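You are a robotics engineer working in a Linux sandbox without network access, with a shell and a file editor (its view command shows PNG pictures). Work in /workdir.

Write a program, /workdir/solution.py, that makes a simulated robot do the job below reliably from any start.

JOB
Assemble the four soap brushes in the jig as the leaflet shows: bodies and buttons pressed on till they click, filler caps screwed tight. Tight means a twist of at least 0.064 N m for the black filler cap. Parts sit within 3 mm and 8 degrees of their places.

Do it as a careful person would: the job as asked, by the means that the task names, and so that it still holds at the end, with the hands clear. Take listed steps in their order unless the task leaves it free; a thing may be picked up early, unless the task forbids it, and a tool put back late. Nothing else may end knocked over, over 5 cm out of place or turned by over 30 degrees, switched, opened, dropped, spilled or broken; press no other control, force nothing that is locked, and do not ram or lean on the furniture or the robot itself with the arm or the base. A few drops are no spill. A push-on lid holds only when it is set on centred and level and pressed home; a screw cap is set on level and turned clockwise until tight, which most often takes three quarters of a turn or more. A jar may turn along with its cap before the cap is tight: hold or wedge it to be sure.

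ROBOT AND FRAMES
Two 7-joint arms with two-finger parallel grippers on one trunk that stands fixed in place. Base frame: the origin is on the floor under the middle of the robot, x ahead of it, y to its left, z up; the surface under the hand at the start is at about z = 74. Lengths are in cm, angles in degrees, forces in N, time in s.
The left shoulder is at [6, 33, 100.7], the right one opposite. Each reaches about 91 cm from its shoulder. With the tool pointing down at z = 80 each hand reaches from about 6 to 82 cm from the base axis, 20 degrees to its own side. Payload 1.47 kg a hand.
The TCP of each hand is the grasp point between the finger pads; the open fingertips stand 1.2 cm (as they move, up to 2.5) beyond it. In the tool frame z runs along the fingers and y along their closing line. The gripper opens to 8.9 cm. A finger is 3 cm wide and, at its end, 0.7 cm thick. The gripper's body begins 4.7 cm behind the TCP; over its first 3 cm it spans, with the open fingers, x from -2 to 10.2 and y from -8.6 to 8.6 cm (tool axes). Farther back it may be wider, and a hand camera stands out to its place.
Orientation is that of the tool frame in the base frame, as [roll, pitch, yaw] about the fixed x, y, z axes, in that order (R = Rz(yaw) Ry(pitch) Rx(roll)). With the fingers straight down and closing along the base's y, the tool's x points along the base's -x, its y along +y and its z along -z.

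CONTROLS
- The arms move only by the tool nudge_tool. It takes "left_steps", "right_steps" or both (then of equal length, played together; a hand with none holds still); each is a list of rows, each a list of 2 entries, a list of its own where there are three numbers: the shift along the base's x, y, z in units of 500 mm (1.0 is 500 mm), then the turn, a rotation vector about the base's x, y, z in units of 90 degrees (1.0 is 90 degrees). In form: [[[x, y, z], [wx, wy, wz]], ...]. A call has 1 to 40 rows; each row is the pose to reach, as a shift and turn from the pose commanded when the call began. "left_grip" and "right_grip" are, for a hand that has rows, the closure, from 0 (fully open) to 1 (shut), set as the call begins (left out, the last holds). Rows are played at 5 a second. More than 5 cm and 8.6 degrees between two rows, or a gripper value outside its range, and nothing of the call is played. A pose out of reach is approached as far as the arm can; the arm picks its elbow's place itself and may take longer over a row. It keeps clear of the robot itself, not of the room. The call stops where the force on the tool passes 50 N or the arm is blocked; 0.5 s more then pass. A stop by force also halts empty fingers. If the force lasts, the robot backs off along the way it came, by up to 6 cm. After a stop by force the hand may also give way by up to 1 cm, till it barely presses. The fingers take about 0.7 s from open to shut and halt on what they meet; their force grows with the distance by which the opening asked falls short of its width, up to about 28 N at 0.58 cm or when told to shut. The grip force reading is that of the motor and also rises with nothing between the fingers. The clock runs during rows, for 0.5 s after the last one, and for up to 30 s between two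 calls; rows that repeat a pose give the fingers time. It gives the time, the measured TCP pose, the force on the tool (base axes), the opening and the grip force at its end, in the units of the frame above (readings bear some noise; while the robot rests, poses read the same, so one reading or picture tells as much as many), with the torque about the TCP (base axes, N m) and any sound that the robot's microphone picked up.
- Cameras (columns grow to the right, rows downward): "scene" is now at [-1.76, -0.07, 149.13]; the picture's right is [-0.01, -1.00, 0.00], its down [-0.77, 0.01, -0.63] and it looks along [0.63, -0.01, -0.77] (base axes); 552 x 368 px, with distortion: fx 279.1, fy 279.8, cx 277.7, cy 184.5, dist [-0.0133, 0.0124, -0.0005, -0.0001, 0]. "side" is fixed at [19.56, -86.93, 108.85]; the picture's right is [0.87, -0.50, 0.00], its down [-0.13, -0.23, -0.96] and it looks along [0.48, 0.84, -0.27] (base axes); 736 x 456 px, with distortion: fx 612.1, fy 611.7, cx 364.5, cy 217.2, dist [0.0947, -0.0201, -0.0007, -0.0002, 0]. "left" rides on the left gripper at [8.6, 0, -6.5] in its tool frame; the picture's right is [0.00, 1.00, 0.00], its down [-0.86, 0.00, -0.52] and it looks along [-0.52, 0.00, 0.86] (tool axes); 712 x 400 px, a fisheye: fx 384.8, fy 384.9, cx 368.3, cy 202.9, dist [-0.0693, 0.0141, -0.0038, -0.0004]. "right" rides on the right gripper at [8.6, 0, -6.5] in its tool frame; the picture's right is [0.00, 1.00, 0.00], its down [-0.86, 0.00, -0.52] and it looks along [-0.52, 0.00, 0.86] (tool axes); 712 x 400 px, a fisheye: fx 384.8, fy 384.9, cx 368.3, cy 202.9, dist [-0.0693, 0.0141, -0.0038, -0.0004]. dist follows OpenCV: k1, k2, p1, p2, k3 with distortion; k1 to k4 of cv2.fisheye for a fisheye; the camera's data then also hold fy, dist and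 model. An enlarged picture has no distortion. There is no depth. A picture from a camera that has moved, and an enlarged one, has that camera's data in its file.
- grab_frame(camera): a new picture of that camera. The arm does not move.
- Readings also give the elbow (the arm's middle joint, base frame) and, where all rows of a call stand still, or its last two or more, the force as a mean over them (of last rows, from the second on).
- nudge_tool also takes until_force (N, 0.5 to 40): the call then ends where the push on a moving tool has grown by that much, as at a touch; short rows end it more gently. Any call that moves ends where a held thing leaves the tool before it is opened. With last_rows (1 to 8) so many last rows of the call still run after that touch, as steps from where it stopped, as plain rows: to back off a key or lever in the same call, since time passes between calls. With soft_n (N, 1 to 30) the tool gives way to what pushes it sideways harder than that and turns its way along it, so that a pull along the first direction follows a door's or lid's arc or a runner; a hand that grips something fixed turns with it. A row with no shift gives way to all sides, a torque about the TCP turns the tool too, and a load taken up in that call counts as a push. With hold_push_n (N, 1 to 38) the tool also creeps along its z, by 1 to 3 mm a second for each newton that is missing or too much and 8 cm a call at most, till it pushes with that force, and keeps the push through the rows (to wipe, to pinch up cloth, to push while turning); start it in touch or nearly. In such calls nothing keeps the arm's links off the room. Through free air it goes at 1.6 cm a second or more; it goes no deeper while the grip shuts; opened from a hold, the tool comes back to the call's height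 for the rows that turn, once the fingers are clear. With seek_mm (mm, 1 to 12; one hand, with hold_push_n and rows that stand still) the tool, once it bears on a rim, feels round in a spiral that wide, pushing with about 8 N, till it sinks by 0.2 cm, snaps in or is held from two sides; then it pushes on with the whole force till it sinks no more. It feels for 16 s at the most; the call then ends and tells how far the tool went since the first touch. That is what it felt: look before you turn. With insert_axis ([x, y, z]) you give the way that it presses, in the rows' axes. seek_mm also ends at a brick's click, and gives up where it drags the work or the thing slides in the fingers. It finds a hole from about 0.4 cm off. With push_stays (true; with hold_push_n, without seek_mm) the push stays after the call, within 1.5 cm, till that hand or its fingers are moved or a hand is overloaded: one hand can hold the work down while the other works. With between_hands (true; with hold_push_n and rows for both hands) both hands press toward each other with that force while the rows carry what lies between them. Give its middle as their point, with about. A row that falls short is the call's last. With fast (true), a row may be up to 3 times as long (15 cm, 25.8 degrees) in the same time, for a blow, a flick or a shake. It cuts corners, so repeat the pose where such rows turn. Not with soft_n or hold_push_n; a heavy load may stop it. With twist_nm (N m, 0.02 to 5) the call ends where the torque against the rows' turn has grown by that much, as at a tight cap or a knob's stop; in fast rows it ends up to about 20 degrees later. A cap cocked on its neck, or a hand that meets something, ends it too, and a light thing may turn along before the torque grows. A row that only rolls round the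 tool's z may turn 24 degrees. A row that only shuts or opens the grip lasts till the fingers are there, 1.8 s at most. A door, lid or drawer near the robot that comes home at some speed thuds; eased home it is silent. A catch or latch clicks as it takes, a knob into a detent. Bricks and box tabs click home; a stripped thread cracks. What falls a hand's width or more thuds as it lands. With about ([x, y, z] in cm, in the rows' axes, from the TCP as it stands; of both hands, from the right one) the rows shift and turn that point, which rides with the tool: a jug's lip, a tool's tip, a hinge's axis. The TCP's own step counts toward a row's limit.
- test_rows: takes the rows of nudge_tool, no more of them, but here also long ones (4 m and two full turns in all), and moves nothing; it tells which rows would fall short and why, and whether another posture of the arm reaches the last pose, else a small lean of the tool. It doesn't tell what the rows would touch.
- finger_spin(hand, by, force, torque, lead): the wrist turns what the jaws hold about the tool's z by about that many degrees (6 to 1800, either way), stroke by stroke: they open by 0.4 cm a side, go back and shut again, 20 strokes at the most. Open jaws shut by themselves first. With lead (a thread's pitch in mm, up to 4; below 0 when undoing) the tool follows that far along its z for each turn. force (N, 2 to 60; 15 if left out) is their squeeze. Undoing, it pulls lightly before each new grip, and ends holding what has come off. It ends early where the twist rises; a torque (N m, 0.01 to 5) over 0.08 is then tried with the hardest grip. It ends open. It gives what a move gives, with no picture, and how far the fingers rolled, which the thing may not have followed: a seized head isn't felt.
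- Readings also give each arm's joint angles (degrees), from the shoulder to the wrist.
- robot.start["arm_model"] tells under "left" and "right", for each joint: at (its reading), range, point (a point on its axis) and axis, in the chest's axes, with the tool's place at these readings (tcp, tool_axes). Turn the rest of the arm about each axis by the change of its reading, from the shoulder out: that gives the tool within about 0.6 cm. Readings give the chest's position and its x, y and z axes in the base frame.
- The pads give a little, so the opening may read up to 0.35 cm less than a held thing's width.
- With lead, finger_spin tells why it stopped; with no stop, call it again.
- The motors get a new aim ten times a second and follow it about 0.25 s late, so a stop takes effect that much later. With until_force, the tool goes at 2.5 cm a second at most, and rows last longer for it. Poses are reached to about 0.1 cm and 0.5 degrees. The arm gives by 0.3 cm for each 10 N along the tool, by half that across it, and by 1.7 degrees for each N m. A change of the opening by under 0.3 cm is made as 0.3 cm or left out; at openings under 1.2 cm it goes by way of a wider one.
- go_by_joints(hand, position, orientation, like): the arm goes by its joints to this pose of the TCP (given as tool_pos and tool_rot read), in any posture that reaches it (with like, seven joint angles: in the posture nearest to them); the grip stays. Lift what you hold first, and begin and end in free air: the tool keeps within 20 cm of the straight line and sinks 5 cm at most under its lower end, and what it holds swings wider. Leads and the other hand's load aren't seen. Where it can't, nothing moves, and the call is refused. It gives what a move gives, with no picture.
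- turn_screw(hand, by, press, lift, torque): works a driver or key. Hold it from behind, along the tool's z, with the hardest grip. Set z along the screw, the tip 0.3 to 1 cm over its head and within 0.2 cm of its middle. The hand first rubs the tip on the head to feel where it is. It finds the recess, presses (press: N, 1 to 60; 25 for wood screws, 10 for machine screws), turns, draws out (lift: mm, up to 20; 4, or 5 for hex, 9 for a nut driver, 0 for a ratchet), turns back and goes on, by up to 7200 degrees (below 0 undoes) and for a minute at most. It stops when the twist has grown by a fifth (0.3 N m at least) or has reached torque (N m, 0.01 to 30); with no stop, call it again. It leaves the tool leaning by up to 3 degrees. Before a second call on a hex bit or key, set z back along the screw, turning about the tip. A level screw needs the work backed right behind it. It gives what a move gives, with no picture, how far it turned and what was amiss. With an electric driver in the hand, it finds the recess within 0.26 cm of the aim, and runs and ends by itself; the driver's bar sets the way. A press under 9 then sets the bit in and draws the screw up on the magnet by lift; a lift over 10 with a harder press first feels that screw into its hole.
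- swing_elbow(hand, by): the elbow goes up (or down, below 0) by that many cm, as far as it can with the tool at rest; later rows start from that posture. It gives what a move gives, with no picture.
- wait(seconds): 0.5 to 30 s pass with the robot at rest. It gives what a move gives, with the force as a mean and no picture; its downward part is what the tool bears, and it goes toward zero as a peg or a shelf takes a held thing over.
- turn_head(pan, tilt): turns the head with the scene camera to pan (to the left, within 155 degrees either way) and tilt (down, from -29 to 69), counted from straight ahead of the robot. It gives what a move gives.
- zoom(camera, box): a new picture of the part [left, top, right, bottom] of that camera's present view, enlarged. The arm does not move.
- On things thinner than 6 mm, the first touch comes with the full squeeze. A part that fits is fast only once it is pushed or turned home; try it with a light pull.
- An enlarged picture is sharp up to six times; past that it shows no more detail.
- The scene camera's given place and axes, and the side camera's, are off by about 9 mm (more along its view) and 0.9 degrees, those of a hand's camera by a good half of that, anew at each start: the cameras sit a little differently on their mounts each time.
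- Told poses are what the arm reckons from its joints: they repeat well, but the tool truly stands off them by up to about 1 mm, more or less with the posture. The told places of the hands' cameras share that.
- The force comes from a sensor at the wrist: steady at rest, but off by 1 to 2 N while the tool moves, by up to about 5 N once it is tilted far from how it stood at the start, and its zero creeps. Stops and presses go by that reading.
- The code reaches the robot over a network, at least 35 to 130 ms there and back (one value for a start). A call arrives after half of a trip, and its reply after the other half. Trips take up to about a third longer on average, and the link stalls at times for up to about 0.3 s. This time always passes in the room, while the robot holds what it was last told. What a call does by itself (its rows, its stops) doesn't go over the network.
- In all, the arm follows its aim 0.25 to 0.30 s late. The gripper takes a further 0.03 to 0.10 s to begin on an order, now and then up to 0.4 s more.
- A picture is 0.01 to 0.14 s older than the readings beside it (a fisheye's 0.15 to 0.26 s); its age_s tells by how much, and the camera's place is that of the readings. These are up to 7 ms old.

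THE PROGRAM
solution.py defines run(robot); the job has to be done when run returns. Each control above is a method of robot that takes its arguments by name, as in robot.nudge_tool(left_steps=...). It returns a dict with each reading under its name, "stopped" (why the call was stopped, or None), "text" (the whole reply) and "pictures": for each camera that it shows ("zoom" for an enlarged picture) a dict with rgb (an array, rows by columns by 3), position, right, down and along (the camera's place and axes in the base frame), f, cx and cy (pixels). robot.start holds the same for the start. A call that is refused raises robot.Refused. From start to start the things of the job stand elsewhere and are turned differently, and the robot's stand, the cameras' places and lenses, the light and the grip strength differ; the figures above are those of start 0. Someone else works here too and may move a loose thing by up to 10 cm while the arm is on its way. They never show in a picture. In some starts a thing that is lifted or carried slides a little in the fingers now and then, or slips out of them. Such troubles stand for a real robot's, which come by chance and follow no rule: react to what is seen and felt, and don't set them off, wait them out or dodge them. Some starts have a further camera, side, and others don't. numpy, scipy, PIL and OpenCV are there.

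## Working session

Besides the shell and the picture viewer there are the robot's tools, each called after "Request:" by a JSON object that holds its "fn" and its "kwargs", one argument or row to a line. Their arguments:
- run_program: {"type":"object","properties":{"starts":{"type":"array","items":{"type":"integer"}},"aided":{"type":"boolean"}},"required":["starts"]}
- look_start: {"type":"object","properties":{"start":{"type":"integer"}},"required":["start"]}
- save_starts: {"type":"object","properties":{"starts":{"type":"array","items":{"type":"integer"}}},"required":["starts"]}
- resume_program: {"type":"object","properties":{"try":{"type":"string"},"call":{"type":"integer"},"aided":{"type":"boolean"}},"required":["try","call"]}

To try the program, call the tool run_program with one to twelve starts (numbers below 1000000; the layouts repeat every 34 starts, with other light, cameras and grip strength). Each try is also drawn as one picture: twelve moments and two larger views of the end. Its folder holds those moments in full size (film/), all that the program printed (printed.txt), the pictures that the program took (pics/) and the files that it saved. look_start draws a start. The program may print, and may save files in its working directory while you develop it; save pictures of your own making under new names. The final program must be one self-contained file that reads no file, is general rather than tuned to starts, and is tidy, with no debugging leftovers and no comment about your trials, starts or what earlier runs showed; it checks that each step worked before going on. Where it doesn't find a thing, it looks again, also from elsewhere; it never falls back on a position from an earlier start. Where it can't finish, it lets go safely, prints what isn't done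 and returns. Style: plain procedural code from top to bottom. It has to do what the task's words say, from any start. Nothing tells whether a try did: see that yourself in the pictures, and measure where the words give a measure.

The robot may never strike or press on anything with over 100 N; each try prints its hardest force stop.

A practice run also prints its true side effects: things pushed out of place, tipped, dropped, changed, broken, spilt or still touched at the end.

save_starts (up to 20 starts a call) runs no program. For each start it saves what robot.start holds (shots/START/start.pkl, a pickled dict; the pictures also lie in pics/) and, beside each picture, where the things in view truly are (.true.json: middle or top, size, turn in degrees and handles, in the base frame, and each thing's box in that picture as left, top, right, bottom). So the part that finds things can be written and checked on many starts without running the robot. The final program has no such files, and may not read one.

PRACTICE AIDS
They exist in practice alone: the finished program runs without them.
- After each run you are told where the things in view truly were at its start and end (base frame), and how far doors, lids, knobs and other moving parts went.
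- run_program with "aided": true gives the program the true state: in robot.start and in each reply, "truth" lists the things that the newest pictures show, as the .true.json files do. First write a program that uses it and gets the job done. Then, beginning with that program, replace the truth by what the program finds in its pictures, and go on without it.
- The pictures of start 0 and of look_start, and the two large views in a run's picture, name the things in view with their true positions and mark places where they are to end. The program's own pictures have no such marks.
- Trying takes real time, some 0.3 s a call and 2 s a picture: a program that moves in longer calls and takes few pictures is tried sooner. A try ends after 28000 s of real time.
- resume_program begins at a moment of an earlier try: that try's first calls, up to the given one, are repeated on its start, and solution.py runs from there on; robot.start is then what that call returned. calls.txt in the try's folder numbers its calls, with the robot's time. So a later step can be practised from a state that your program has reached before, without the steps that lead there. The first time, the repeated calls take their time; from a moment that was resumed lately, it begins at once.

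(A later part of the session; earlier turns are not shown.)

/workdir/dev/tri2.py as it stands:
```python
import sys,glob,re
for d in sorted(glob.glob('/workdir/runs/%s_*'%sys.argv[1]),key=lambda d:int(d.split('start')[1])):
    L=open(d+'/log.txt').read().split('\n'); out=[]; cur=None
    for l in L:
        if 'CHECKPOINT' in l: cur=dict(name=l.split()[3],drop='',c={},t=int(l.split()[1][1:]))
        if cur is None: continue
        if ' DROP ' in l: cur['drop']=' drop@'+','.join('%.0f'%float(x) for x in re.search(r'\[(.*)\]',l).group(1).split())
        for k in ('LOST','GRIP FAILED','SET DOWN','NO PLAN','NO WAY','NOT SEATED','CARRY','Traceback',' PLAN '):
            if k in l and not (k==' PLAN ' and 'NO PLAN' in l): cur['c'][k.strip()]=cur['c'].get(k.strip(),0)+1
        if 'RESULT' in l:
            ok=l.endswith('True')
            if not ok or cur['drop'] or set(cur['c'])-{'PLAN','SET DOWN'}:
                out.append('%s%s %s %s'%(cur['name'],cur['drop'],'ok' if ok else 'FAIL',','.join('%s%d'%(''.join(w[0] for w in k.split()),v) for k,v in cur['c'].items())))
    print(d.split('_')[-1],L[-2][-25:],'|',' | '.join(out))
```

Request:
{"fn": "run_program", "kwargs": {
  "starts": [24,27,28,33,58,61,62,67,92,95],
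  "aided": true
}}

```text
start 24: the program ran to its end; ended at 1574 s after 1094 calls; force stops 0; side effects: none; picture: runs/027_start24/film.png
truly, at the start (base frame, cm): green bristle pad middle [69.5, -29.5, 76.2], turned 131.0 degrees; pump plunger middle [58.3, -11.9, 76.1], turned -104.0 degrees; blue bristle pad middle [77.2, -7.3, 75.3], turned 103.0 degrees; pump plunger middle [62.5, -19.1, 76.1], turned -145.0 degrees; pink bristle pad middle [74.8, -36.9, 75.9], turned -83.0 degrees; pump plunger middle [50.5, -30.2, 76.1], turned -9.0 degrees; yellow bristle pad middle [68.5, -20.8, 76.2], turned -90.0 degrees; pump plunger middle [54.5, -37.4, 76.1], turned -166.0 degrees; green brush body middle [61.3, 35.7, 76.3], turned -90.0 degrees; orange button middle [55.9, -20.9, 75.5], turned -15.0 degrees; black filler cap middle [37.3, -16.3, 74.7], turned 74.0 degrees; blue brush body middle [61.3, 23.7, 76.3], turned -90.0 degrees; orange button middle [43.2, -21.4, 74.6], turned -68.0 degrees; black filler cap middle [48.6, -14.9, 74.7], turned 145.0 degrees; pink brush body middle [73.1, 29.7, 76.3], turned -177.0 degrees; orange button middle [57.8, -26.6, 75.5], turned -90.0 degrees
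truly, at the end (base frame, cm): green bristle pad middle [56.1, 14.6, 77.4], turned 89.0 degrees; pump plunger middle [56.2, 14.6, 79.9], turned -121.0 degrees; blue bristle pad middle [56.3, 8.0, 77.4], turned 90.0 degrees; pump plunger middle [56.1, 1.4, 79.9], turned -137.0 degrees; pink bristle pad middle [56.0, 1.4, 77.4], turned -91.0 degrees; pump plunger middle [56.3, 8.0, 79.9], turned 32.0 degrees; yellow bristle pad middle [56.3, -5.2, 77.4], turned -91.0 degrees; pump plunger middle [56.3, -5.2, 79.9], turned -77.0 degrees; green brush body middle [61.5, 14.5, 79.6], turned -91.0 degrees; orange button middle [56.3, 8.0, 80.9], turned 20.0 degrees; black filler cap middle [67.5, 7.8, 81.0], turned 147.0 degrees; blue brush body middle [61.6, 7.9, 79.6], turned -91.0 degrees; orange button middle [56.2, -5.2, 80.9], turned -52.0 degrees; black filler cap middle [67.4, -5.4, 81.0], turned -135.0 degrees; pink brush body middle [61.4, 1.3, 79.6], turned -91.0 degrees; orange button middle [56.1, 14.6, 80.9], turned -51.0 degrees

start 27: the program ran to its end; ended at 2306 s after 1497 calls; force stops 2, the hardest at 50 N; side effects: none; picture: runs/027_start27/film.png
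truly, at the start (base frame, cm): green bristle pad middle [80.5, -26.6, 76.2], turned 138.0 degrees; pump plunger middle [72.5, -15.0, 76.1], turned -90.0 degrees; blue bristle pad middle [87.3, 1.5, 75.3], turned 102.0 degrees; pump plunger middle [49.7, -9.1, 75.2], turned 117.0 degrees; pink bristle pad middle [77.7, -34.7, 76.2], turned 70.0 degrees; pump plunger middle [51.6, -29.0, 75.2], turned -144.0 degrees; yellow bristle pad middle [78.5, -20.8, 76.2], turned -90.0 degrees; pump plunger middle [65.3, -32.9, 76.1], turned 43.0 degrees; green brush body middle [71.3, 35.7, 76.3], turned -90.0 degrees; orange button middle [63.4, -20.7, 75.5], turned -9.0 degrees; black filler cap middle [68.3, -22.3, 75.6], turned 116.0 degrees; blue brush body middle [63.1, 22.8, 76.3], turned -93.0 degrees; orange button middle [55.5, -13.9, 74.6], turned 155.0 degrees; black filler cap middle [49.1, -16.3, 74.7], turned 123.0 degrees; pink brush body middle [69.2, 44.4, 76.3], turned -92.0 degrees; orange button middle [67.8, -26.6, 75.5], turned -90.0 degrees
truly, at the end (base frame, cm): green bristle pad middle [66.3, 14.5, 77.4], turned 89.0 degrees; pump plunger middle [66.3, 14.6, 79.9], turned -59.0 degrees; blue bristle pad middle [66.0, 7.9, 77.4], turned 89.0 degrees; pump plunger middle [66.3, 1.2, 79.9], turned -105.0 degrees; pink bristle pad middle [66.2, 1.3, 77.4], turned 89.0 degrees; pump plunger middle [66.1, 8.0, 79.9], turned -117.0 degrees; yellow bristle pad middle [66.0, -5.3, 77.4], turned -91.0 degrees; pump plunger middle [66.1, -5.3, 79.9], turned 151.0 degrees; green brush body middle [71.6, 14.4, 79.6], turned -91.0 degrees; orange button middle [66.0, 7.9, 80.9], turned 5.0 degrees; black filler cap middle [77.2, 7.7, 81.0], turned -171.0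 degrees; blue brush body middle [71.4, 7.8, 79.6], turned -91.0 degrees; orange button middle [66.2, 14.5, 80.9], turned 171.0 degrees; black filler cap middle [77.4, 14.3, 81.0], turned -158.0 degrees; pink brush body middle [71.6, 1.2, 79.6], turned -91.0 degrees; orange button middle [66.2, 1.3, 80.9], turned -88.0 degrees

start 28: the program ran to its end; ended at 1732 s after 1099 calls; force stops 0; side effects: none; picture: runs/027_start28/film.png
truly, at the start (base frame, cm): green bristle pad middle [66.8, -20.8, 76.2], turned -19.0 degrees; pump plunger middle [51.1, -6.8, 76.1], turned 143.0 degrees; blue bristle pad middle [77.2, -9.7, 75.3], turned 92.0 degrees; pump plunger middle [39.6, -24.5, 75.2], turned -131.0 degrees; pink bristle pad middle [69.3, -32.0, 76.2], turned -106.0 degrees; pump plunger middle [59.7, -11.5, 76.1], turned -170.0 degrees; yellow bristle pad middle [76.5, -15.9, 75.5], turned 173.0 degrees; pump plunger middle [48.4, -31.0, 75.2], turned -59.0 degrees; green brush body middle [61.3, 40.7, 76.3], turned -90.0 degrees; orange button middle [43.7, -8.3, 74.6], turned 132.0 degrees; black filler cap middle [36.4, -9.1, 74.7], turned 92.0 degrees; blue brush body middle [61.3, 28.7, 76.3], turned -90.0 degrees; orange button middle [41.6, -16.2, 74.6], turned -97.0 degrees; black filler cap middle [52.4, -21.7, 75.6], turned -114.0 degrees; pink brush body middle [57.2, 47.1, 76.3], turned 92.0 degrees; orange button middle [50.9, -13.6, 75.5], turned -131.0 degrees
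truly, at the end (base frame, cm): green bristle pad middle [56.3, 19.5, 77.4], turned -91.0 degrees; pump plunger middle [56.3, 19.5, 79.9], turned 148.0 degrees; blue bristle pad middle [56.1, 12.9, 77.4], turned 90.0 degrees; pump plunger middle [56.3, -0.3, 79.9], turned -109.0 degrees; pink bristle pad middle [56.2, 6.3, 77.4], turned -92.0 degrees; pump plunger middle [56.2, 12.9, 79.9], turned -149.0 degrees; yellow bristle pad middle [56.2, -0.3, 77.4], turned 89.0 degrees; pump plunger middle [56.3, 6.2, 79.9], turned -13.0 degrees; green brush body middle [61.6, 19.4, 79.6], turned -91.0 degrees; orange button middle [56.3, 19.5, 80.9], turned 158.0 degrees; black filler cap middle [67.4, -0.5, 81.0], turned 130.0 degrees; blue brush body middle [61.5, 12.8, 79.6], turned -91.0 degrees; orange button middle [56.2, 6.3, 80.9], turned -71.0 degrees; black filler cap middle [67.3, 12.7, 81.0], turned -36.0 degrees; pink brush body middle [61.6, 6.2, 79.6], turned -91.0 degrees; orange button middle [56.2, -0.3, 80.9], turned -97.0 degrees

start 33: the program ran to its end; ended at 1473 s after 980 calls; force stops 0; side effects: none; picture: runs/027_start33/film.png
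truly, at the start (base frame, cm): green bristle pad middle [66.5, -26.4, 76.2], turned -5.0 degrees; pump plunger middle [57.2, -22.9, 76.1], turned 20.0 degrees; blue bristle pad middle [66.5, -13.8, 76.2], turned -10.0 degrees; pump plunger middle [43.7, -28.6, 75.2], turned -92.0 degrees; pink bristle pad middle [66.7, -34.8, 76.2], turned 25.0 degrees; pump plunger middle [53.5, -29.3, 76.1], turned 92.0 degrees; yellow bristle pad middle [63.5, -20.8, 76.2], turned -90.0 degrees; pump plunger middle [52.6, -36.0, 76.1], turned -147.0 degrees; green brush body middle [56.3, 35.7, 76.3], turned -90.0 degrees; orange button middle [52.8, -15.0, 75.5], turned -90.0 degrees; black filler cap middle [46.5, -15.0, 75.6], turned 95.0 degrees; blue brush body middle [56.3, 23.7, 76.3], turned -90.0 degrees; orange button middle [52.8, -20.8, 75.5], turned -90.0 degrees; black filler cap middle [29.3, -15.6, 74.7], turned -116.0 degrees; pink brush body middle [54.1, 43.8, 76.3], turned 84.0 degrees; orange button middle [42.6, -16.2, 74.6], turned 165.0 degrees
truly, at the end (base frame, cm): green bristle pad middle [51.1, 14.5, 77.4], turned 89.0 degrees; pump plunger middle [51.2, 1.5, 79.9], turned 42.0 degrees; blue bristle pad middle [51.0, 8.0, 77.4], turned -91.0 degrees; pump plunger middle [51.2, -5.2, 79.9], turned -70.0 degrees; pink bristle pad middle [51.2, 1.4, 77.4], turned 89.0 degrees; pump plunger middle [51.1, 14.6, 79.9], turned 128.0 degrees; yellow bristle pad middle [51.2, -5.2, 77.4], turned -91.0 degrees; pump plunger middle [51.0, 7.9, 79.9], turned -102.0 degrees; green brush body middle [56.4, 14.5, 79.6], turned -91.0 degrees; orange button middle [51.0, 14.5, 80.9], turned -56.0 degrees; black filler cap middle [62.2, 14.4, 81.0], turned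 173.0 degrees; blue brush body middle [56.3, 7.9, 79.6], turned -91.0 degrees; orange button middle [51.0, 8.0, 80.9], turned -62.0 degrees; black filler cap middle [62.4, -5.4, 81.0], turned -81.0 degrees; pink brush body middle [56.6, 1.3, 79.6], turned -90.0 degrees; orange button middle [51.2, 1.4, 80.9], turned -172.0 degrees

start 58: the program ran to its end; ended at 1504 s after 1042 calls; force stops 0; side effects: none; picture: runs/027_start58/film.png
truly, at the start (base frame, cm): green bristle pad middle [69.5, -29.5, 76.2], turned 131.0 degrees; pump plunger middle [58.3, -11.9, 76.1], turned -104.0 degrees; blue bristle pad middle [77.2, -7.3, 75.3], turned 103.0 degrees; pump plunger middle [62.5, -19.1, 76.1], turned -145.0 degrees; pink bristle pad middle [74.8, -36.9, 75.9], turned -83.0 degrees; pump plunger middle [50.5, -30.2, 76.1], turned -9.0 degrees; yellow bristle pad middle [68.5, -20.8, 76.2], turned -90.0 degrees; pump plunger middle [54.5, -37.4, 76.1], turned -166.0 degrees; green brush body middle [61.3, 35.7, 76.3], turned -90.0 degrees; orange button middle [55.9, -20.9, 75.5], turned -15.0 degrees; black filler cap middle [37.3, -16.3, 74.7], turned 74.0 degrees; blue brush body middle [61.3, 23.7, 76.3], turned -90.0 degrees; orange button middle [43.2, -21.4, 74.6], turned -68.0 degrees; black filler cap middle [48.6, -14.9, 74.7], turned 145.0 degrees; pink brush body middle [73.1, 29.7, 76.3], turned -177.0 degrees; orange button middle [57.8, -26.6, 75.5], turned -90.0 degrees
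truly, at the end (base frame, cm): green bristle pad middle [56.1, 14.6, 77.4], turned 89.0 degrees; pump plunger middle [56.3, -5.2, 79.9], turned -82.0 degrees; blue bristle pad middle [56.2, 7.9, 77.4], turned 89.0 degrees; pump plunger middle [56.1, 1.3, 79.9], turned -135.0 degrees; pink bristle pad middle [56.1, 1.3, 77.4], turned -91.0 degrees; pump plunger middle [56.2, 14.5, 79.9], turned 33.0 degrees; yellow bristle pad middle [56.3, -5.3, 77.4], turned -91.0 degrees; pump plunger middle [56.2, 8.0, 79.9], turned -111.0 degrees; green brush body middle [61.4, 14.5, 79.6], turned -91.0 degrees; orange button middle [56.1, 1.3, 80.9], turned 8.0 degrees; black filler cap middle [67.4, 7.8, 81.0], turned 140.0 degrees; blue brush body middle [61.5, 7.9, 79.6], turned -91.0 degrees; orange button middle [56.2, -5.3, 80.9], turned -60.0 degrees; black filler cap middle [67.4, -5.5, 81.0], turned -135.0 degrees; pink brush body middle [61.4, 1.3, 79.6], turned -91.0 degrees; orange button middle [56.1, 14.6, 80.9], turned -56.0 degrees

start 61: the program ran to its end; ended at 2168 s after 1413 calls; force stops 2, the hardest at 50 N; side effects: none; picture: runs/027_start61/film.png
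truly, at the start (base frame, cm): green bristle pad middle [80.5, -26.6, 76.2], turned 138.0 degrees; pump plunger middle [72.5, -15.0, 76.1], turned -90.0 degrees; blue bristle pad middle [87.3, 1.5, 75.3], turned 102.0 degrees; pump plunger middle [49.7, -9.1, 75.2], turned 117.0 degrees; pink bristle pad middle [77.7, -34.7, 76.2], turned 70.0 degrees; pump plunger middle [51.6, -29.0, 75.2], turned -144.0 degrees; yellow bristle pad middle [78.5, -20.8, 76.2], turned -90.0 degrees; pump plunger middle [65.3, -32.9, 76.1], turned 43.0 degrees; green brush body middle [71.3, 35.7, 76.3], turned -90.0 degrees; orange button middle [63.4, -20.7, 75.5], turned -9.0 degrees; black filler cap middle [68.3, -22.3, 75.6], turned 116.0 degrees; blue brush body middle [63.1, 22.8, 76.3], turned -93.0 degrees; orange button middle [55.5, -13.9, 74.6], turned 155.0 degrees; black filler cap middle [49.1, -16.3, 74.7], turned 123.0 degrees; pink brush body middle [69.2, 44.4, 76.3], turned -92.0 degrees; orange button middle [67.8, -26.6, 75.5], turned -90.0 degrees
truly, at the end (base frame, cm): green bristle pad middle [66.2, 14.6, 77.4], turned 89.0 degrees; pump plunger middle [66.1, 7.9, 79.9], turned -77.0 degrees; blue bristle pad middle [66.0, 8.0, 77.4], turned 89.0 degrees; pump plunger middle [66.3, 14.5, 79.9], turned 141.0 degrees; pink bristle pad middle [66.1, 1.4, 77.4], turned 90.0 degrees; pump plunger middle [66.3, -5.2, 79.9], turned -116.0 degrees; yellow bristle pad middle [66.2, -5.3, 77.4], turned -91.0 degrees; pump plunger middle [66.2, 1.4, 79.9], turned 70.0 degrees; green brush body middle [71.6, 14.5, 79.6], turned -91.0 degrees; orange button middle [66.0, 8.0, 80.9], turned 6.0 degrees; black filler cap middle [77.2, 7.7, 81.0], turned -167.0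 degrees; blue brush body middle [71.4, 7.8, 79.6], turned -91.0 degrees; orange button middle [66.2, 14.6, 80.9], turned 178.0 degrees; black filler cap middle [77.4, 14.3, 81.0], turned -155.0 degrees; pink brush body middle [71.5, 1.3, 79.6], turned -91.0 degrees; orange button middle [66.1, 1.4, 80.9], turned -83.0 degrees

start 62: the program ran to its end; ended at 1546 s after 1032 calls; force stops 0; side effects: none; picture: runs/027_start62/film.png
truly, at the start (base frame, cm): green bristle pad middle [66.8, -20.8, 76.2], turned -19.0 degrees; pump plunger middle [51.1, -6.8, 76.1], turned 143.0 degrees; blue bristle pad middle [77.2, -9.7, 75.3], turned 92.0 degrees; pump plunger middle [39.6, -24.5, 75.2], turned -131.0 degrees; pink bristle pad middle [69.3, -32.0, 76.2], turned -106.0 degrees; pump plunger middle [59.7, -11.5, 76.1], turned -170.0 degrees; yellow bristle pad middle [76.5, -15.9, 75.5], turned 173.0 degrees; pump plunger middle [48.4, -31.0, 75.2], turned -59.0 degrees; green brush body middle [61.3, 40.7, 76.3], turned -90.0 degrees; orange button middle [43.7, -8.3, 74.6], turned 132.0 degrees; black filler cap middle [36.4, -9.1, 74.7], turned 92.0 degrees; blue brush body middle [61.3, 28.7, 76.3], turned -90.0 degrees; orange button middle [41.6, -16.2, 74.6], turned -97.0 degrees; black filler cap middle [52.4, -21.7, 75.6], turned -114.0 degrees; pink brush body middle [57.2, 47.1, 76.3], turned 92.0 degrees; orange button middle [50.9, -13.6, 75.5], turned -131.0 degrees
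truly, at the end (base frame, cm): green bristle pad middle [56.1, 19.5, 77.4], turned -91.0 degrees; pump plunger middle [56.1, 19.5, 79.9], turned 153.0 degrees; blue bristle pad middle [56.3, 12.9, 77.4], turned 89.0 degrees; pump plunger middle [56.2, -0.3, 79.9], turned -120.0 degrees; pink bristle pad middle [56.1, 6.3, 77.4], turned -91.0 degrees; pump plunger middle [56.4, 12.9, 79.9], turned -143.0 degrees; yellow bristle pad middle [56.1, -0.3, 77.4], turned 88.0 degrees; pump plunger middle [56.2, 6.4, 79.9], turned -22.0 degrees; green brush body middle [61.4, 19.4, 79.6], turned -91.0 degrees; orange button middle [56.1, 6.3, 80.9], turned 141.0 degrees; black filler cap middle [67.3, -0.5, 81.0], turned 127.0 degrees; blue brush body middle [61.6, 12.8, 79.6], turned -91.0 degrees; orange button middle [56.1, -0.3, 80.9], turned -86.0 degrees; black filler cap middle [67.5, 12.7, 81.0], turned -32.0 degrees; pink brush body middle [61.4, 6.2, 79.6], turned -91.0 degrees; orange button middle [56.1, 19.5, 80.9], turned -99.0 degrees

start 67: the program ran to its end; ended at 1448 s after 998 calls; force stops 0; side effects: none; picture: runs/027_start67/film.png
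truly, at the start (base frame, cm): green bristle pad middle [66.5, -26.4, 76.2], turned -5.0 degrees; pump plunger middle [57.2, -22.9, 76.1], turned 20.0 degrees; blue bristle pad middle [66.5, -13.8, 76.2], turned -10.0 degrees; pump plunger middle [43.7, -28.6, 75.2], turned -92.0 degrees; pink bristle pad middle [66.7, -34.8, 76.2], turned 25.0 degrees; pump plunger middle [53.5, -29.3, 76.1], turned 92.0 degrees; yellow bristle pad middle [63.5, -20.8, 76.2], turned -90.0 degrees; pump plunger middle [52.6, -36.0, 76.1], turned -147.0 degrees; green brush body middle [56.3, 35.7, 76.3], turned -90.0 degrees; orange button middle [52.8, -15.0, 75.5], turned -90.0 degrees; black filler cap middle [46.5, -15.0, 75.6], turned 95.0 degrees; blue brush body middle [56.3, 23.7, 76.3], turned -90.0 degrees; orange button middle [52.8, -20.8, 75.5], turned -90.0 degrees; black filler cap middle [29.3, -15.6, 74.7], turned -116.0 degrees; pink brush body middle [54.1, 43.8, 76.3], turned 84.0 degrees; orange button middle [42.6, -16.2, 74.6], turned 165.0 degrees
truly, at the end (base frame, cm): green bristle pad middle [51.3, 14.6, 77.4], turned 90.0 degrees; pump plunger middle [51.3, 14.6, 79.9], turned 55.0 degrees; blue bristle pad middle [51.2, 8.0, 77.4], turned -91.0 degrees; pump plunger middle [51.3, -5.2, 79.9], turned -81.0 degrees; pink bristle pad middle [51.2, 1.3, 77.4], turned 89.0 degrees; pump plunger middle [51.2, 1.4, 79.9], turned 109.0 degrees; yellow bristle pad middle [51.3, -5.2, 77.4], turned -90.0 degrees; pump plunger middle [51.3, 8.0, 79.9], turned -102.0 degrees; green brush body middle [56.6, 14.5, 79.6], turned -91.0 degrees; orange button middle [51.3, 14.6, 80.9], turned -72.0 degrees; black filler cap middle [62.5, 14.4, 81.0], turned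 175.0 degrees; blue brush body middle [56.5, 7.9, 79.6], turned -91.0 degrees; orange button middle [51.2, 8.0, 80.9], turned -55.0 degrees; black filler cap middle [62.5, -5.3, 81.0], turned -73.0 degrees; pink brush body middle [56.6, 1.3, 79.6], turned -91.0 degrees; orange button middle [51.2, 1.3, 80.9], turned -170.0 degrees

start 92: the program ran to its end; ended at 1477 s after 974 calls; force stops 0; side effects: none; picture: runs/027_start92/film.png
truly, at the start (base frame, cm): green bristle pad middle [69.5, -29.5, 76.2], turned 131.0 degrees; pump plunger middle [58.3, -11.9, 76.1], turned -104.0 degrees; blue bristle pad middle [77.2, -7.3, 75.3], turned 103.0 degrees; pump plunger middle [62.5, -19.1, 76.1], turned -145.0 degrees; pink bristle pad middle [74.8, -36.9, 75.9], turned -83.0 degrees; pump plunger middle [50.5, -30.2, 76.1], turned -9.0 degrees; yellow bristle pad middle [68.5, -20.8, 76.2], turned -90.0 degrees; pump plunger middle [54.5, -37.4, 76.1], turned -166.0 degrees; green brush body middle [61.3, 35.7, 76.3], turned -90.0 degrees; orange button middle [55.9, -20.9, 75.5], turned -15.0 degrees; black filler cap middle [37.3, -16.3, 74.7], turned 74.0 degrees; blue brush body middle [61.3, 23.7, 76.3], turned -90.0 degrees; orange button middle [43.2, -21.4, 74.6], turned -68.0 degrees; black filler cap middle [48.6, -14.9, 74.7], turned 145.0 degrees; pink brush body middle [73.1, 29.7, 76.3], turned -177.0 degrees; orange button middle [57.8, -26.6, 75.5], turned -90.0 degrees
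truly, at the end (base frame, cm): green bristle pad middle [56.2, 14.5, 77.4], turned 89.0 degrees; pump plunger middle [56.3, 14.4, 79.9], turned -121.0 degrees; blue bristle pad middle [56.3, 7.9, 77.4], turned 89.0 degrees; pump plunger middle [56.3, 7.9, 79.9], turned -118.0 degrees; pink bristle pad middle [56.3, 1.3, 77.4], turned -91.0 degrees; pump plunger middle [56.3, -5.3, 79.9], turned 9.0 degrees; yellow bristle pad middle [56.3, -5.3, 77.4], turned -91.0 degrees; pump plunger middle [56.3, 1.3, 79.9], turned -136.0 degrees; green brush body middle [61.6, 14.4, 79.6], turned -91.0 degrees; orange button middle [56.3, 7.9, 80.9], turned 11.0 degrees; black filler cap middle [67.5, 7.7, 81.0], turned 166.0 degrees; blue brush body middle [61.6, 7.8, 79.6], turned -91.0 degrees; orange button middle [56.3, -5.3, 80.9], turned -61.0 degrees; black filler cap middle [67.5, -5.5, 81.0], turned -135.0 degrees; pink brush body middle [61.6, 1.2, 79.6], turned -91.0 degrees; orange button middle [56.2, 14.5, 80.9], turned -55.0 degrees

start 95: the program ran to its end; ended at 1885 s after 1335 calls; force stops 1, the hardest at 50 N; side effects: none; picture: runs/027_start95/film.png
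truly, at the start (base frame, cm): green bristle pad middle [80.5, -26.6, 76.2], turned 138.0 degrees; pump plunger middle [72.5, -15.0, 76.1], turned -90.0 degrees; blue bristle pad middle [87.3, 1.5, 75.3], turned 102.0 degrees; pump plunger middle [49.7, -9.1, 75.2], turned 117.0 degrees; pink bristle pad middle [77.7, -34.7, 76.2], turned 70.0 degrees; pump plunger middle [51.6, -29.0, 75.2], turned -144.0 degrees; yellow bristle pad middle [78.5, -20.8, 76.2], turned -90.0 degrees; pump plunger middle [65.3, -32.9, 76.1], turned 43.0 degrees; green brush body middle [71.3, 35.7, 76.3], turned -90.0 degrees; orange button middle [63.4, -20.7, 75.5], turned -9.0 degrees; black filler cap middle [68.3, -22.3, 75.6], turned 116.0 degrees; blue brush body middle [63.1, 22.8, 76.3], turned -93.0 degrees; orange button middle [55.5, -13.9, 74.6], turned 155.0 degrees; black filler cap middle [49.1, -16.3, 74.7], turned 123.0 degrees; pink brush body middle [69.2, 44.4, 76.3], turned -92.0 degrees; orange button middle [67.8, -26.6, 75.5], turned -90.0 degrees
truly, at the end (base frame, cm): green bristle pad middle [66.3, 14.5, 77.4], turned 89.0 degrees; pump plunger middle [66.2, -5.2, 79.9], turned -75.0 degrees; blue bristle pad middle [66.2, 7.9, 77.4], turned 89.0 degrees; pump plunger middle [66.3, 14.5, 79.9], turned 139.0 degrees; pink bristle pad middle [66.0, 1.3, 77.4], turned 89.0 degrees; pump plunger middle [66.1, 1.3, 79.9], turned -124.0 degrees; yellow bristle pad middle [66.1, -5.3, 77.4], turned -91.0 degrees; pump plunger middle [66.3, 7.9, 79.9], turned 72.0 degrees; green brush body middle [71.6, 14.4, 79.6], turned -91.0 degrees; orange button middle [66.2, 7.9, 80.9], turned 10.0 degrees; black filler cap middle [77.4, 7.7, 81.0], turned -161.0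 degrees; blue brush body middle [71.5, 7.8, 79.6], turned -91.0 degrees; orange button middle [66.3, 14.5, 80.9], turned -177.0 degrees; black filler cap middle [77.5, 14.3, 81.0], turned -152.0 degrees; pink brush body middle [71.4, 1.2, 79.6], turned -91.0 degrees; orange button middle [66.0, 1.3, 80.9], turned -96.0 degrees
```

```bash
cd /workdir; python dev/tri2.py 027; grep -h HARD runs/027_start{27,61,95}/log.txt | cut -c1-520; echo; grep -c HARD runs/027_*/log.txt
```

```text
start24 94 END real 3413 pics 149 | body0 ok P2,L1 | plunger2 ok P2,C1,L1
start27 97 END real 4509 pics 219 | pad1 FAIL P16,GF16 | plunger0 ok P2,C1,L1 | plunger1 ok P3,C2,L2
start28 99 END real 3583 pics 146 | button0 ok P2,L1
start33 80 END real 3207 pics 134 | pad0 ok P2,C1,L1
start58 42 END real 3249 pics 143 | 
start61 13 END real 4260 pics 208 | pad1 FAIL P16,GF16 | pad1 ok P9,GF7,SD1
start62 32 END real 3293 pics 135 | 
start67 98 END real 3155 pics 134 | plunger3 ok P2,C1,L1
start92 74 END real 3212 pics 131 | 
start95 35 END real 4218 pics 157 | pad1 ok P11,GF10
 495.1 #256       HARD run>run>fit_part>fit_part>bring>grip>play>command [('left', [85.65, 1.43, 77.76], [-179.5, -49.9, -2.5], [-1.0, 2.2, -1.0], [-0.28, -0.19, -0.22])] clock: 496.9 | left_tool_pos: [85.65, 1.43, 77.76] | left_tool_rot: [-179.5, -49.9, -2.5] | left_contact_force: [-1.0, 2.2, -1.0] | left_ft_torque: [-0.28, -0.19, -0.22] | left_width: 5.0 | left_finger_force: 0.0 | left_joint angles: [31.3, 80.5, -22.1, 42.7, -16.2, 14.4, 48.2] | left_elbow: [32.4, 19.21, 100.81] | right_tool_pos: [34.01, -47.84, 
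 546.8 #284       HARD run>run>fit_part>fit_part>bring>grip>play>command [('left', [85.82, 1.35, 78.68], [-179.8, -55.1, -2.6], [-1.6, 1.6, -0.3], [-0.21, -0.17, -0.16])] clock: 548.7 | left_tool_pos: [85.82, 1.35, 78.68] | left_tool_rot: [-179.8, -55.1, -2.6] | left_contact_force: [-1.6, 1.6, -0.3] | left_ft_torque: [-0.21, -0.17, -0.16] | left_width: 5.0 | left_finger_force: 0.1 | left_joint angles: [34.9, 80.2, -30.5, 47.3, -16.0, 7.4, 55.1] | left_elbow: [31.81, 18.17, 101.2] | right_tool_pos: [33.98, -47.84, 1
 915.7 #552       HARD run>run>fit_part>fit_part>press_home>push>play>command [('left', [66.9, 14.39, 82.77], [179.8, 0.2, -14.8], [0.5, -0.2, 0.3], [0.03, 0.04, 0.01])] clock: 916.9 | left_tool_pos: [66.9, 14.39, 82.77] | left_tool_rot: [179.8, 0.2, -14.8] | left_contact_force: [0.5, -0.2, 0.3] | left_ft_torque: [0.03, 0.04, 0.01] | left_width: 0.0 | left_finger_force: 5.3 | left_joint angles: [12.5, 41.0, 6.0, 81.8, -4.5, 57.6, 4.7] | left_elbow: [28.5, 27.39, 119.4] | right_tool_pos: [33.99, -47.83, 102.98] | ri
 997.5 #618       HARD set_on>sight_seat>carry>travel>pass_over>move>play>command [('left', [55.96, 3.33, 83.76], [179.9, 0.1, -30.0], [0.6, 0.4, -0.7], [-0.03, 0.09, -0.01])] clock: 999.5 | left_tool_pos: [55.96, 3.33, 83.76] | left_tool_rot: [179.9, 0.1, -30.0] | left_contact_force: [0.6, 0.4, -0.7] | left_ft_torque: [-0.03, 0.09, -0.01] | left_width: 0.0 | left_finger_force: 23.3 | left_joint angles: [21.7, 29.7, 10.4, 99.1, -6.4, 51.9, 4.8] | left_elbow: [23.29, 25.11, 123.61] | right_tool_pos: [34.01, -47.81, 
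1115.0 #691       HARD set_on>sight_seat>carry>travel>pass_over>move>play>command [('right', [63.66, -5.66, 85.6], [179.8, -9.5, 22.3], [0.3, -0.5, -0.2], [0.09, 0.03, 0.02])] clock: 1117.7 | left_tool_pos: [34.04, 47.83, 102.99] | left_tool_rot: [179.9, -10.0, 0.1] | left_contact_force: [0.2, 0.1, -0.6] | left_ft_torque: [-0.02, 0.03, 0.0] | left_width: 3.48 | left_finger_force: 0.0 | left_joint angles: [-30.9, -39.6, -0.4, 143.0, 5.4, 68.1, -32.8] | left_elbow: [-6.59, 25.49, 126.62] | right_tool_pos: [63.66, -5.
1173.0 #720       HARD set_on>sight_seat>carry>travel>pass_over>move>play>command [('right', [63.76, -8.54, 85.44], [-180.0, -9.7, 16.2], [-0.5, -0.3, 0.0], [0.08, -0.06, 0.02])] clock: 1174.8 | left_tool_pos: [34.02, 47.86, 103.02] | left_tool_rot: [179.8, -10.0, 0.1] | left_contact_force: [-0.2, 0.3, -1.0] | left_ft_torque: [-0.02, -0.04, -0.01] | left_width: 3.48 | left_finger_force: 0.0 | left_joint angles: [-30.9, -39.6, -0.5, 143.0, 5.4, 68.1, -32.8] | left_elbow: [-6.59, 25.49, 126.62] | right_tool_pos: [63.
 534.7 #281       HARD run>run>fit_part>fit_part>bring>grip>play>command [('right', [85.88, 1.15, 78.99], [179.5, -55.1, 12.2], [2.9, 3.1, -2.6], [-0.17, -0.1, -0.3])] clock: 536.4 | left_tool_pos: [33.97, 47.88, 103.02] | left_tool_rot: [-180.0, -9.9, 0.1] | left_contact_force: [-0.5, 0.4, 0.1] | left_ft_torque: [-0.07, -0.06, 0.01] | left_width: 8.89 | left_finger_force: 0.0 | left_joint angles: [-31.3, -39.7, -0.1, 143.1, 5.4, 68.1, -33.0] | left_elbow: [-6.48, 25.39, 126.62] | right_tool_pos: [85.88, 1.15, 78.9
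 604.7 #320       HARD run>run>fit_part>fit_part>bring>grip>play>command [('right', [85.85, 1.26, 78.87], [179.8, -54.4, 11.7], [2.1, 3.0, -4.1], [-0.17, -0.24, -0.33])] clock: 606.4 | left_tool_pos: [34.09, 47.82, 103.05] | left_tool_rot: [179.8, -10.0, -0.1] | left_contact_force: [-0.3, 0.1, 0.0] | left_ft_torque: [-0.03, -0.04, 0.02] | left_width: 8.89 | left_finger_force: 0.1 | left_joint angles: [-30.8, -39.4, -0.6, 142.9, 5.4, 68.2, -32.9] | left_elbow: [-6.5, 25.6, 126.69] | right_tool_pos: [85.85, 1.26, 78.
 497.1 #256       HARD run>run>fit_part>fit_part>bring>grip>play>command [('left', [85.78, 1.52, 78.56], [-179.5, -55.2, -2.7], [-0.3, -0.3, -0.9], [0.06, -0.12, 0.04])] clock: 499.0 | left_tool_pos: [85.78, 1.52, 78.56] | left_tool_rot: [-179.5, -55.2, -2.7] | left_contact_force: [-0.3, -0.3, -0.9] | left_ft_torque: [0.06, -0.12, 0.04] | left_width: 4.99 | left_finger_force: 0.1 | left_joint angles: [35.3, 80.0, -31.1, 48.2, -15.9, 6.6, 55.5] | left_elbow: [31.81, 18.1, 101.4] | right_tool_pos: [33.99, -47.82, 102
 753.0 #468       HARD run>run>fit_part>fit_part>press_home>push>play>command [('right', [66.96, -5.35, 82.76], [-179.9, -0.8, 30.1], [-5.4, -1.4, 29.8], [-0.17, 0.36, 0.0])] clock: 753.8 | left_tool_pos: [34.01, 47.84, 103.07] | left_tool_rot: [179.9, -10.1, 0.0] | left_contact_force: [-0.4, 0.0, -0.2] | left_ft_torque: [0.01, -0.08, -0.01] | left_width: 4.32 | left_finger_force: 0.1 | left_joint angles: [-31.0, -39.5, -0.4, 142.9, 5.5, 68.2, -33.0] | left_elbow: [-6.49, 25.5, 126.7] | right_tool_pos: [66.96, -5.3
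 754.7 #470       HARD run>run>fit_part>fit_part>press_home>unload>play>command [('right', [66.88, -5.26, 82.73], [-179.9, 0.4, 30.0], [-0.5, 0.2, 2.2], [0.01, -0.04, 0.01])] clock: 755.8 | left_tool_pos: [34.07, 47.84, 103.04] | left_tool_rot: [179.9, -10.0, 0.0] | left_contact_force: [-0.5, -0.1, -0.3] | left_ft_torque: [0.03, -0.1, 0.0] | left_width: 4.32 | left_finger_force: 0.1 | left_joint angles: [-31.0, -39.5, -0.4, 142.9, 5.5, 68.2, -33.0] | left_elbow: [-6.49, 25.5, 126.7] | right_tool_pos: [66.88, -5.26,
 902.5 #593       HARD run>run>fit_part>fit_part>press_home>unload>play>command [('left', [66.15, 14.15, 83.49], [180.0, -0.2, -14.8], [-0.4, -0.7, 2.4], [0.03, 0.03, -0.01])] clock: 903.7 | left_tool_pos: [66.15, 14.15, 83.49] | left_tool_rot: [180.0, -0.2, -14.8] | left_contact_force: [-0.4, -0.7, 2.4] | left_ft_torque: [0.03, 0.03, -0.01] | left_width: 0.16 | left_finger_force: 0.0 | left_joint angles: [13.3, 38.8, 5.4, 84.3, -4.1, 56.9, 5.0] | left_elbow: [27.69, 27.31, 120.3] | right_tool_pos: [33.98, -47.86, 

runs/027_start24/log.txt:3
runs/027_start27/log.txt:6
runs/027_start28/log.txt:0
runs/027_start33/log.txt:2
runs/027_start58/log.txt:1
runs/027_start61/log.txt:2
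runs/027_start62/log.txt:2
runs/027_start67/log.txt:5
runs/027_start92/log.txt:4
runs/027_start95/log.txt:4
```

```bash
cd /workdir; awk '/CHECKPOINT pad1/{p=1} p{print} /RESULT pad 1 True/{exit}' runs/027_start95/log.txt | cut -c1-210 | grep -v HARD | grep -v dump | head -70; echo; grep -h -E 'PLAN|plan' runs/027_start27/log.txt | sed -n 1,26p | cut -c1-200
```

```text
 255.2 #126 CHECKPOINT pad1 call 126 real 427 pics 58
 255.2 #126 PLAN pad 1 right cost 8.95 True [87.18  1.55 75.85] tool 55.00 point [0.   0.   1.85] in tool [-0.9   0.    2.36]
 262.2 #128       mount right [ 0.01  0.03 -0.02] [85.41  1.21 91.85]
 262.2 #128 hover pad right [87.22  1.47 73.99] tilt 0.0 dir -7 yaw 11.5 moved [ 0.03 -0.08 -0.  ] share 0.94 | err [-0.08 -0.03 -0.01] true tilt 0 yaw -168.0
 263.5 #130       STOP nudge_tool stopped in row 6 (right hand): the force on the tool changed by as much as was asked; the commanded pose now lies on the row's line, as far along as t
 265.4 #130 down True [0.01 0.07 1.13] [-0.3  0.  -0.1]
 265.4 #130 GRIP FAILED
 270.9 #135       mount right [ 0.01  0.02 -0.03] [83.19 -0.09 93.27]
 272.2 #137       mount right [-0.01  0.01 -0.02] [83.18 -0.1  93.3 ]
 272.2 #137    stage 5 41.31 1.07 [87.22  1.44 73.97] tilt 0.7 dir 16 yaw 11.5
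 272.2 #137 locate pad blue right [87.18  1.55 75.85] 1.70 -> [87.22  1.44 73.97] tilt 0.7 dir 16 yaw 11.5 share 1.07 | err [-0.06 -0.06 -0.03] true tilt 0 yaw -168.0
 272.2 #137 PLAN pad 1 left cost 10.65 True [87.24  1.45 75.85] tool 55.00 point [0.   0.   1.85] in tool [-0.9   0.    2.36]
 280.7 #139       swing right [ 34.   -47.84 102.99] [-31.4 -39.7   0.  143.2   5.5  68.  -33.1]
 282.6 #140       swing left [60.   24.64 94.  ] [  8.4  15.8   0.4 101.5  -0.3  62.7   8.9]
 286.2 #142       mount left [-0.02 -0.05  0.06] [85.5   1.66 91.85]
 286.2 #142 hover pad left [87.2   1.5  73.99] tilt 0.0 dir 5 yaw 11.7 moved [-0.04  0.05 -0.  ] share 0.94 | err [-0.1  -0.   -0.01] true tilt 0 yaw -168.0
 287.4 #144       STOP nudge_tool stopped in row 7 (left hand): the force on the tool changed by as much as was asked; the commanded pose now lies on the row's line, as far along as th
 289.5 #144 down True [-0.02  0.02  0.66] [ 0.1 -0.2  0.9]
 289.5 #144 GRIP FAILED
 295.7 #149       mount left [-0.04 -0.05  0.05] [83.49  2.88 93.45]
 297.9 #151       mount left [-0.05 -0.07  0.06] [83.99  3.82 93.35]
 297.9 #151    stage 5 42.14 1.06 [87.21  1.59 73.89] tilt 0.9 dir -66 yaw 11.7
 297.9 #151 locate pad blue left [87.24  1.45 75.85] 1.70 -> [87.21  1.59 73.89] tilt 0.9 dir -66 yaw 11.7 share 1.06 | err [-0.08  0.07 -0.11] true tilt 0 yaw -168.0
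 297.9 #151 PLAN pad 1 right cost 12.41 True [87.22  1.56 75.85] tool 55.00 point [0.   0.   1.85] in tool [-0.9   0.    2.36]
 306.4 #153       swing left [ 33.98  47.89 103.02] [-31.1 -39.6  -0.3 143.    5.3  68.2 -33.1]
 309.1 #154       swing right [ 59.96 -24.93  94.08] [  7.8  15.6   0.8 101.5  -0.3  62.8   8.8]
 313.5 #156       mount right [ 0.02 -0.    0.02] [85.49  1.35 91.8 ]
 313.5 #156 hover pad right [87.25  1.51 73.99] tilt 0.0 dir -9 yaw 11.5 moved [ 0.03 -0.05 -0.01] share 0.91 | err [-0.05  0.01 -0.01] true tilt 0 yaw -168.0
 314.7 #158       STOP nudge_tool stopped in row 6 (right hand): the force on the tool changed by as much as was asked; the commanded pose now lies on the row's line, as far along as t
 316.5 #158 down True [-0.01  0.06  1.09] [ 0.1 -0.1 -0.1]
 316.5 #158 GRIP FAILED
 321.9 #163       mount right [ 0.01  0.02 -0.01] [83.27 -0.13 93.27]
 323.3 #165       mount right [ 0.03 -0.   -0.  ] [83.29 -0.15 93.28]
 323.3 #165    stage 5 39.39 1.02 [87.17  1.41 74.09] tilt 2.2 dir 6 yaw 11.5
 323.3 #165 locate pad blue right [87.22  1.56 75.85] 1.70 -> [87.17  1.41 74.09] tilt 2.2 dir 6 yaw 11.5 share 1.02 | err [-0.08 -0.09  0.09] true tilt 0 yaw -168.0
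 323.3 #165 PLAN pad 1 left cost 13.67 True [87.24  1.42 75.85] tool 55.00 point [0.   0.   1.85] in tool [-0.9   0.    2.36]
 331.9 #167       swing right [ 33.99 -47.91 103.03] [-31.6 -39.5   0.  142.9   5.6  68.2 -33.1]
 334.6 #168       swing left [59.97 24.83 94.05] [  7.6  15.6   1.2 101.6  -0.5  62.6   9. ]
 339.1 #170       mount left [-0.04 -0.06  0.11] [85.48  1.4  91.94]
 339.1 #170 hover pad left [87.2   1.51 73.99] tilt 0.0 dir 16 yaw 11.7 moved [-0.04  0.09 -0.01] share 0.90 | err [-0.1   0.01 -0.01] true tilt 0 yaw -168.0
 340.2 #172       STOP nudge_tool stopped in row 7 (left hand): the force on the tool changed by as much as was asked; the commanded pose now lies on the row's line, as far along as th
 342.2 #172 down True [-0.03 -0.02  0.66] [-0.3  0.1  0. ]
 342.2 #172 GRIP FAILED
 348.4 #177       mount left [-0.05 -0.08  0.08] [83.47  2.84 93.4 ]
 350.6 #179       mount left [-0.03 -0.08  0.11] [84.04  3.8  93.41]
 350.6 #179    stage 5 41.34 1.05 [87.14  1.65 73.92] tilt 3.0 dir -60 yaw 11.8
 350.6 #179 locate pad blue left [87.24  1.42 75.85] 1.70 -> [87.14  1.65 73.92] tilt 3.0 dir -60 yaw 11.8 share 1.05 | err [-0.13  0.1  -0.08] true tilt 0 yaw -168.0
 350.6 #179 PLAN pad 1 right cost 15.36 True [87.19  1.57 75.85] tool 55.00 point [0.   0.   1.85] in tool [-0.9   0.    2.36]
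 359.6 #181       swing left [ 34.1   47.85 102.98] [-31.  -39.4  -0.4 142.9   5.4  68.1 -33. ]
 362.3 #182       swing right [ 59.99 -24.84  94.13] [  7.9  15.6   0.7 101.5  -0.2  62.8   8.8]
 366.8 #184       mount right [ 0.   -0.01  0.02] [85.53  1.29 91.76]
 366.8 #184 hover pad right [87.26  1.46 73.99] tilt 0.0 dir -13 yaw 11.5 moved [ 0.08 -0.11 -0.  ] share 0.93 | err [-0.04 -0.04 -0.01] true tilt 0 yaw -168.0
 367.9 #186       STOP nudge_tool stopped in row 6 (right hand): the force on the tool changed by as much as was asked; the commanded pose now lies on the row's line, as far along as t
 369.8 #186 down True [-0.04  0.08  1.01] [0.11 0.2  0.6 ]
 369.8 #186 GRIP FAILED
 375.2 #191       mount right [-0.01  0.01 -0.03] [83.18 -0.1  93.31]
 376.5 #193       mount right [-0.    0.01 -0.04] [83.19 -0.1  93.3 ]
 376.5 #193    stage 5 41.50 1.07 [87.27  1.43 73.94] tilt 0.5 dir 73 yaw 11.5
 376.5 #193 locate pad blue right [87.19  1.57 75.85] 1.70 -> [87.27  1.43 73.94] tilt 0.5 dir 73 yaw 11.5 share 1.07 | err [-0.03 -0.06 -0.06] true tilt 0 yaw -168.0
 376.5 #193 PLAN pad 1 left cost 16.69 True [87.27  1.44 75.85] tool 55.00 point [0.   0.   1.85] in tool [-0.9   0.    2.36]
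 385.9 #195       swing right [ 34.09 -47.84 103.  ] [-30.8 -39.6  -0.4 143.1   5.3  67.9 -32.6]
 388.6 #196       swing left [59.93 24.86 94.08] [  7.4  15.6   1.4 101.6  -0.5  62.8   8.7]
 393.0 #198       mount left [-0.02 -0.09  0.06] [85.62  1.43 91.76]
 393.0 #198 hover pad left [87.19  1.53 73.99] tilt 0.0 dir 14 yaw 11.7 moved [-0.09  0.09 -0.01] share 0.92 | err [-0.11  0.03 -0.01] true tilt 0 yaw -168.0
 394.2 #200       STOP nudge_tool stopped in row 7 (left hand): the force on the tool changed by as much as was asked; the commanded pose now lies on the row's line, as far along as th
 396.2 #200 down True [ 0.01 -0.05  0.62] [-0.6  0.2  0.5]
 396.2 #200 GRIP FAILED
 402.4 #205       mount left [-0.02 -0.09  0.08] [83.6   2.86 93.36]
 404.6 #207       mount left [-0.02 -0.05  0.09] [84.07  3.87 93.4 ]
 404.6 #207    stage 5 42.17 1.07 [87.18  1.56 73.9 ] tilt 0.7 dir -60 yaw 11.6

 256.6 #126 PLAN pad 1 right cost 8.87 True [87.17  1.46 75.82] tool 55.00 point [0.   0.   1.85] in tool [-0.9   0.    2.36]
 273.5 #137 PLAN pad 1 left cost 10.65 True [87.25  1.49 75.82] tool 55.00 point [0.   0.   1.85] in tool [-0.9   0.    2.36]
 301.1 #151 PLAN pad 1 right cost 12.27 True [87.17  1.45 75.82] tool 55.00 point [0.   0.   1.85] in tool [-0.9   0.    2.36]
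 325.1 #165 PLAN pad 1 left cost 13.61 True [87.22  1.51 75.82] tool 55.00 point [0.   0.   1.85] in tool [-0.9   0.    2.36]
 352.1 #179 PLAN pad 1 right cost 15.32 True [87.2   1.47 75.82] tool 55.00 point [0.   0.   1.85] in tool [-0.9   0.    2.36]
 377.2 #193 PLAN pad 1 left cost 16.59 True [87.23  1.52 75.82] tool 55.00 point [0.   0.   1.85] in tool [-0.9   0.    2.36]
 403.6 #207 PLAN pad 1 right cost 18.28 True [87.17  1.48 75.82] tool 55.00 point [0.   0.   1.85] in tool [-0.9   0.    2.36]
 428.1 #221 PLAN pad 1 left cost 19.58 True [87.17  1.45 75.82] tool 55.00 point [0.   0.   1.85] in tool [-0.9   0.    2.36]
 453.6 #235 PLAN pad 1 right cost 21.31 True [87.18  1.49 75.82] tool 55.00 point [0.   0.   1.85] in tool [-0.9   0.    2.36]
 478.2 #249 PLAN pad 1 left cost 24.04 False [87.28  1.51 75.82] tool 50.00 point [0.   0.   1.85] in tool [0.   0.   1.91]
 504.9 #263 PLAN pad 1 right cost 24.29 True [87.18  1.47 75.82] tool 55.00 point [0.   0.   1.85] in tool [-0.9   0.    2.36]
 530.2 #277 PLAN pad 1 left cost 25.60 True [87.24  1.48 75.82] tool 55.00 point [0.   0.   1.85] in tool [-0.9   0.    2.36]
 557.0 #291 PLAN pad 1 right cost 27.31 True [87.19  1.48 75.82] tool 55.00 point [0.   0.   1.85] in tool [-0.9   0.    2.36]
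 580.7 #305 PLAN pad 1 left cost 28.57 True [87.24  1.45 75.82] tool 55.00 point [0.   0.   1.85] in tool [-0.9   0.    2.36]
 608.2 #319 PLAN pad 1 right cost 30.30 True [87.18  1.47 75.82] tool 55.00 point [0.   0.   1.85] in tool [-0.9   0.    2.36]
 632.7 #333 PLAN pad 1 left cost 31.58 True [87.23  1.5  75.82] tool 55.00 point [0.   0.   1.85] in tool [-0.9   0.    2.36]
 660.2 #347 PLAN pad 3 right cost 1.64 True [ 78.47 -20.8   76.72] tool 10.00 point [0.   0.   1.85] in tool [0.   0.   2.21]
 696.4 #372 PLAN pad 0 right cost 1.83 True [ 80.47 -26.62  76.72] tool 25.00 point [0.   0.   1.85] in tool [-0.9   0.    2.09]
 724.9 #396 PLAN pad 2 right cost 0.81 True [ 77.66 -34.74  76.72] tool 5.00 point [0.   0.   1.85] in tool [0.   0.   2.09]
 753.5 #417 PLAN pad 1 left cost 32.11 True [87.17  1.47 75.82] tool 45.00 point [0.   0.   1.85] in tool [-1.2   0.    2.36]
 808.9 #460 PLAN body 1 left cost 0.47 True [63.08 22.66 75.87] tool 0.00 point [0.  0.  1.2] in tool [0.   0.   1.89]
 844.1 #490 PLAN body 3 left cost 0.74 True [71.3  29.6  75.87] tool 10.00 point [0.  0.  1.2] in tool [0.   0.   1.88]
 878.2 #519 PLAN body 0 left cost 0.05 True [71.3  35.62 75.87] tool 0.00 point [0.  0.  1.2] in tool [0.   0.   1.89]
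 926.9 #562 PLAN body 2 left cost 0.10 True [69.17 44.23 75.87] tool 0.00 point [0.  0.  1.2] in tool [0.   0.   1.89]
 981.5 #610 PLAN plunger 0 left cost 0.81 True [49.69 -9.08 75.17] tool 0.00 point [0.  0.  1.8] in tool [0.   0.   1.93]
1038.3 #639 PLAN plunger 0 right cost 1.26 True [ 72.52 -14.98  76.07] tool 20.00 point [0.  0.  1.8] in tool [-0.9   0.    2.11]
```

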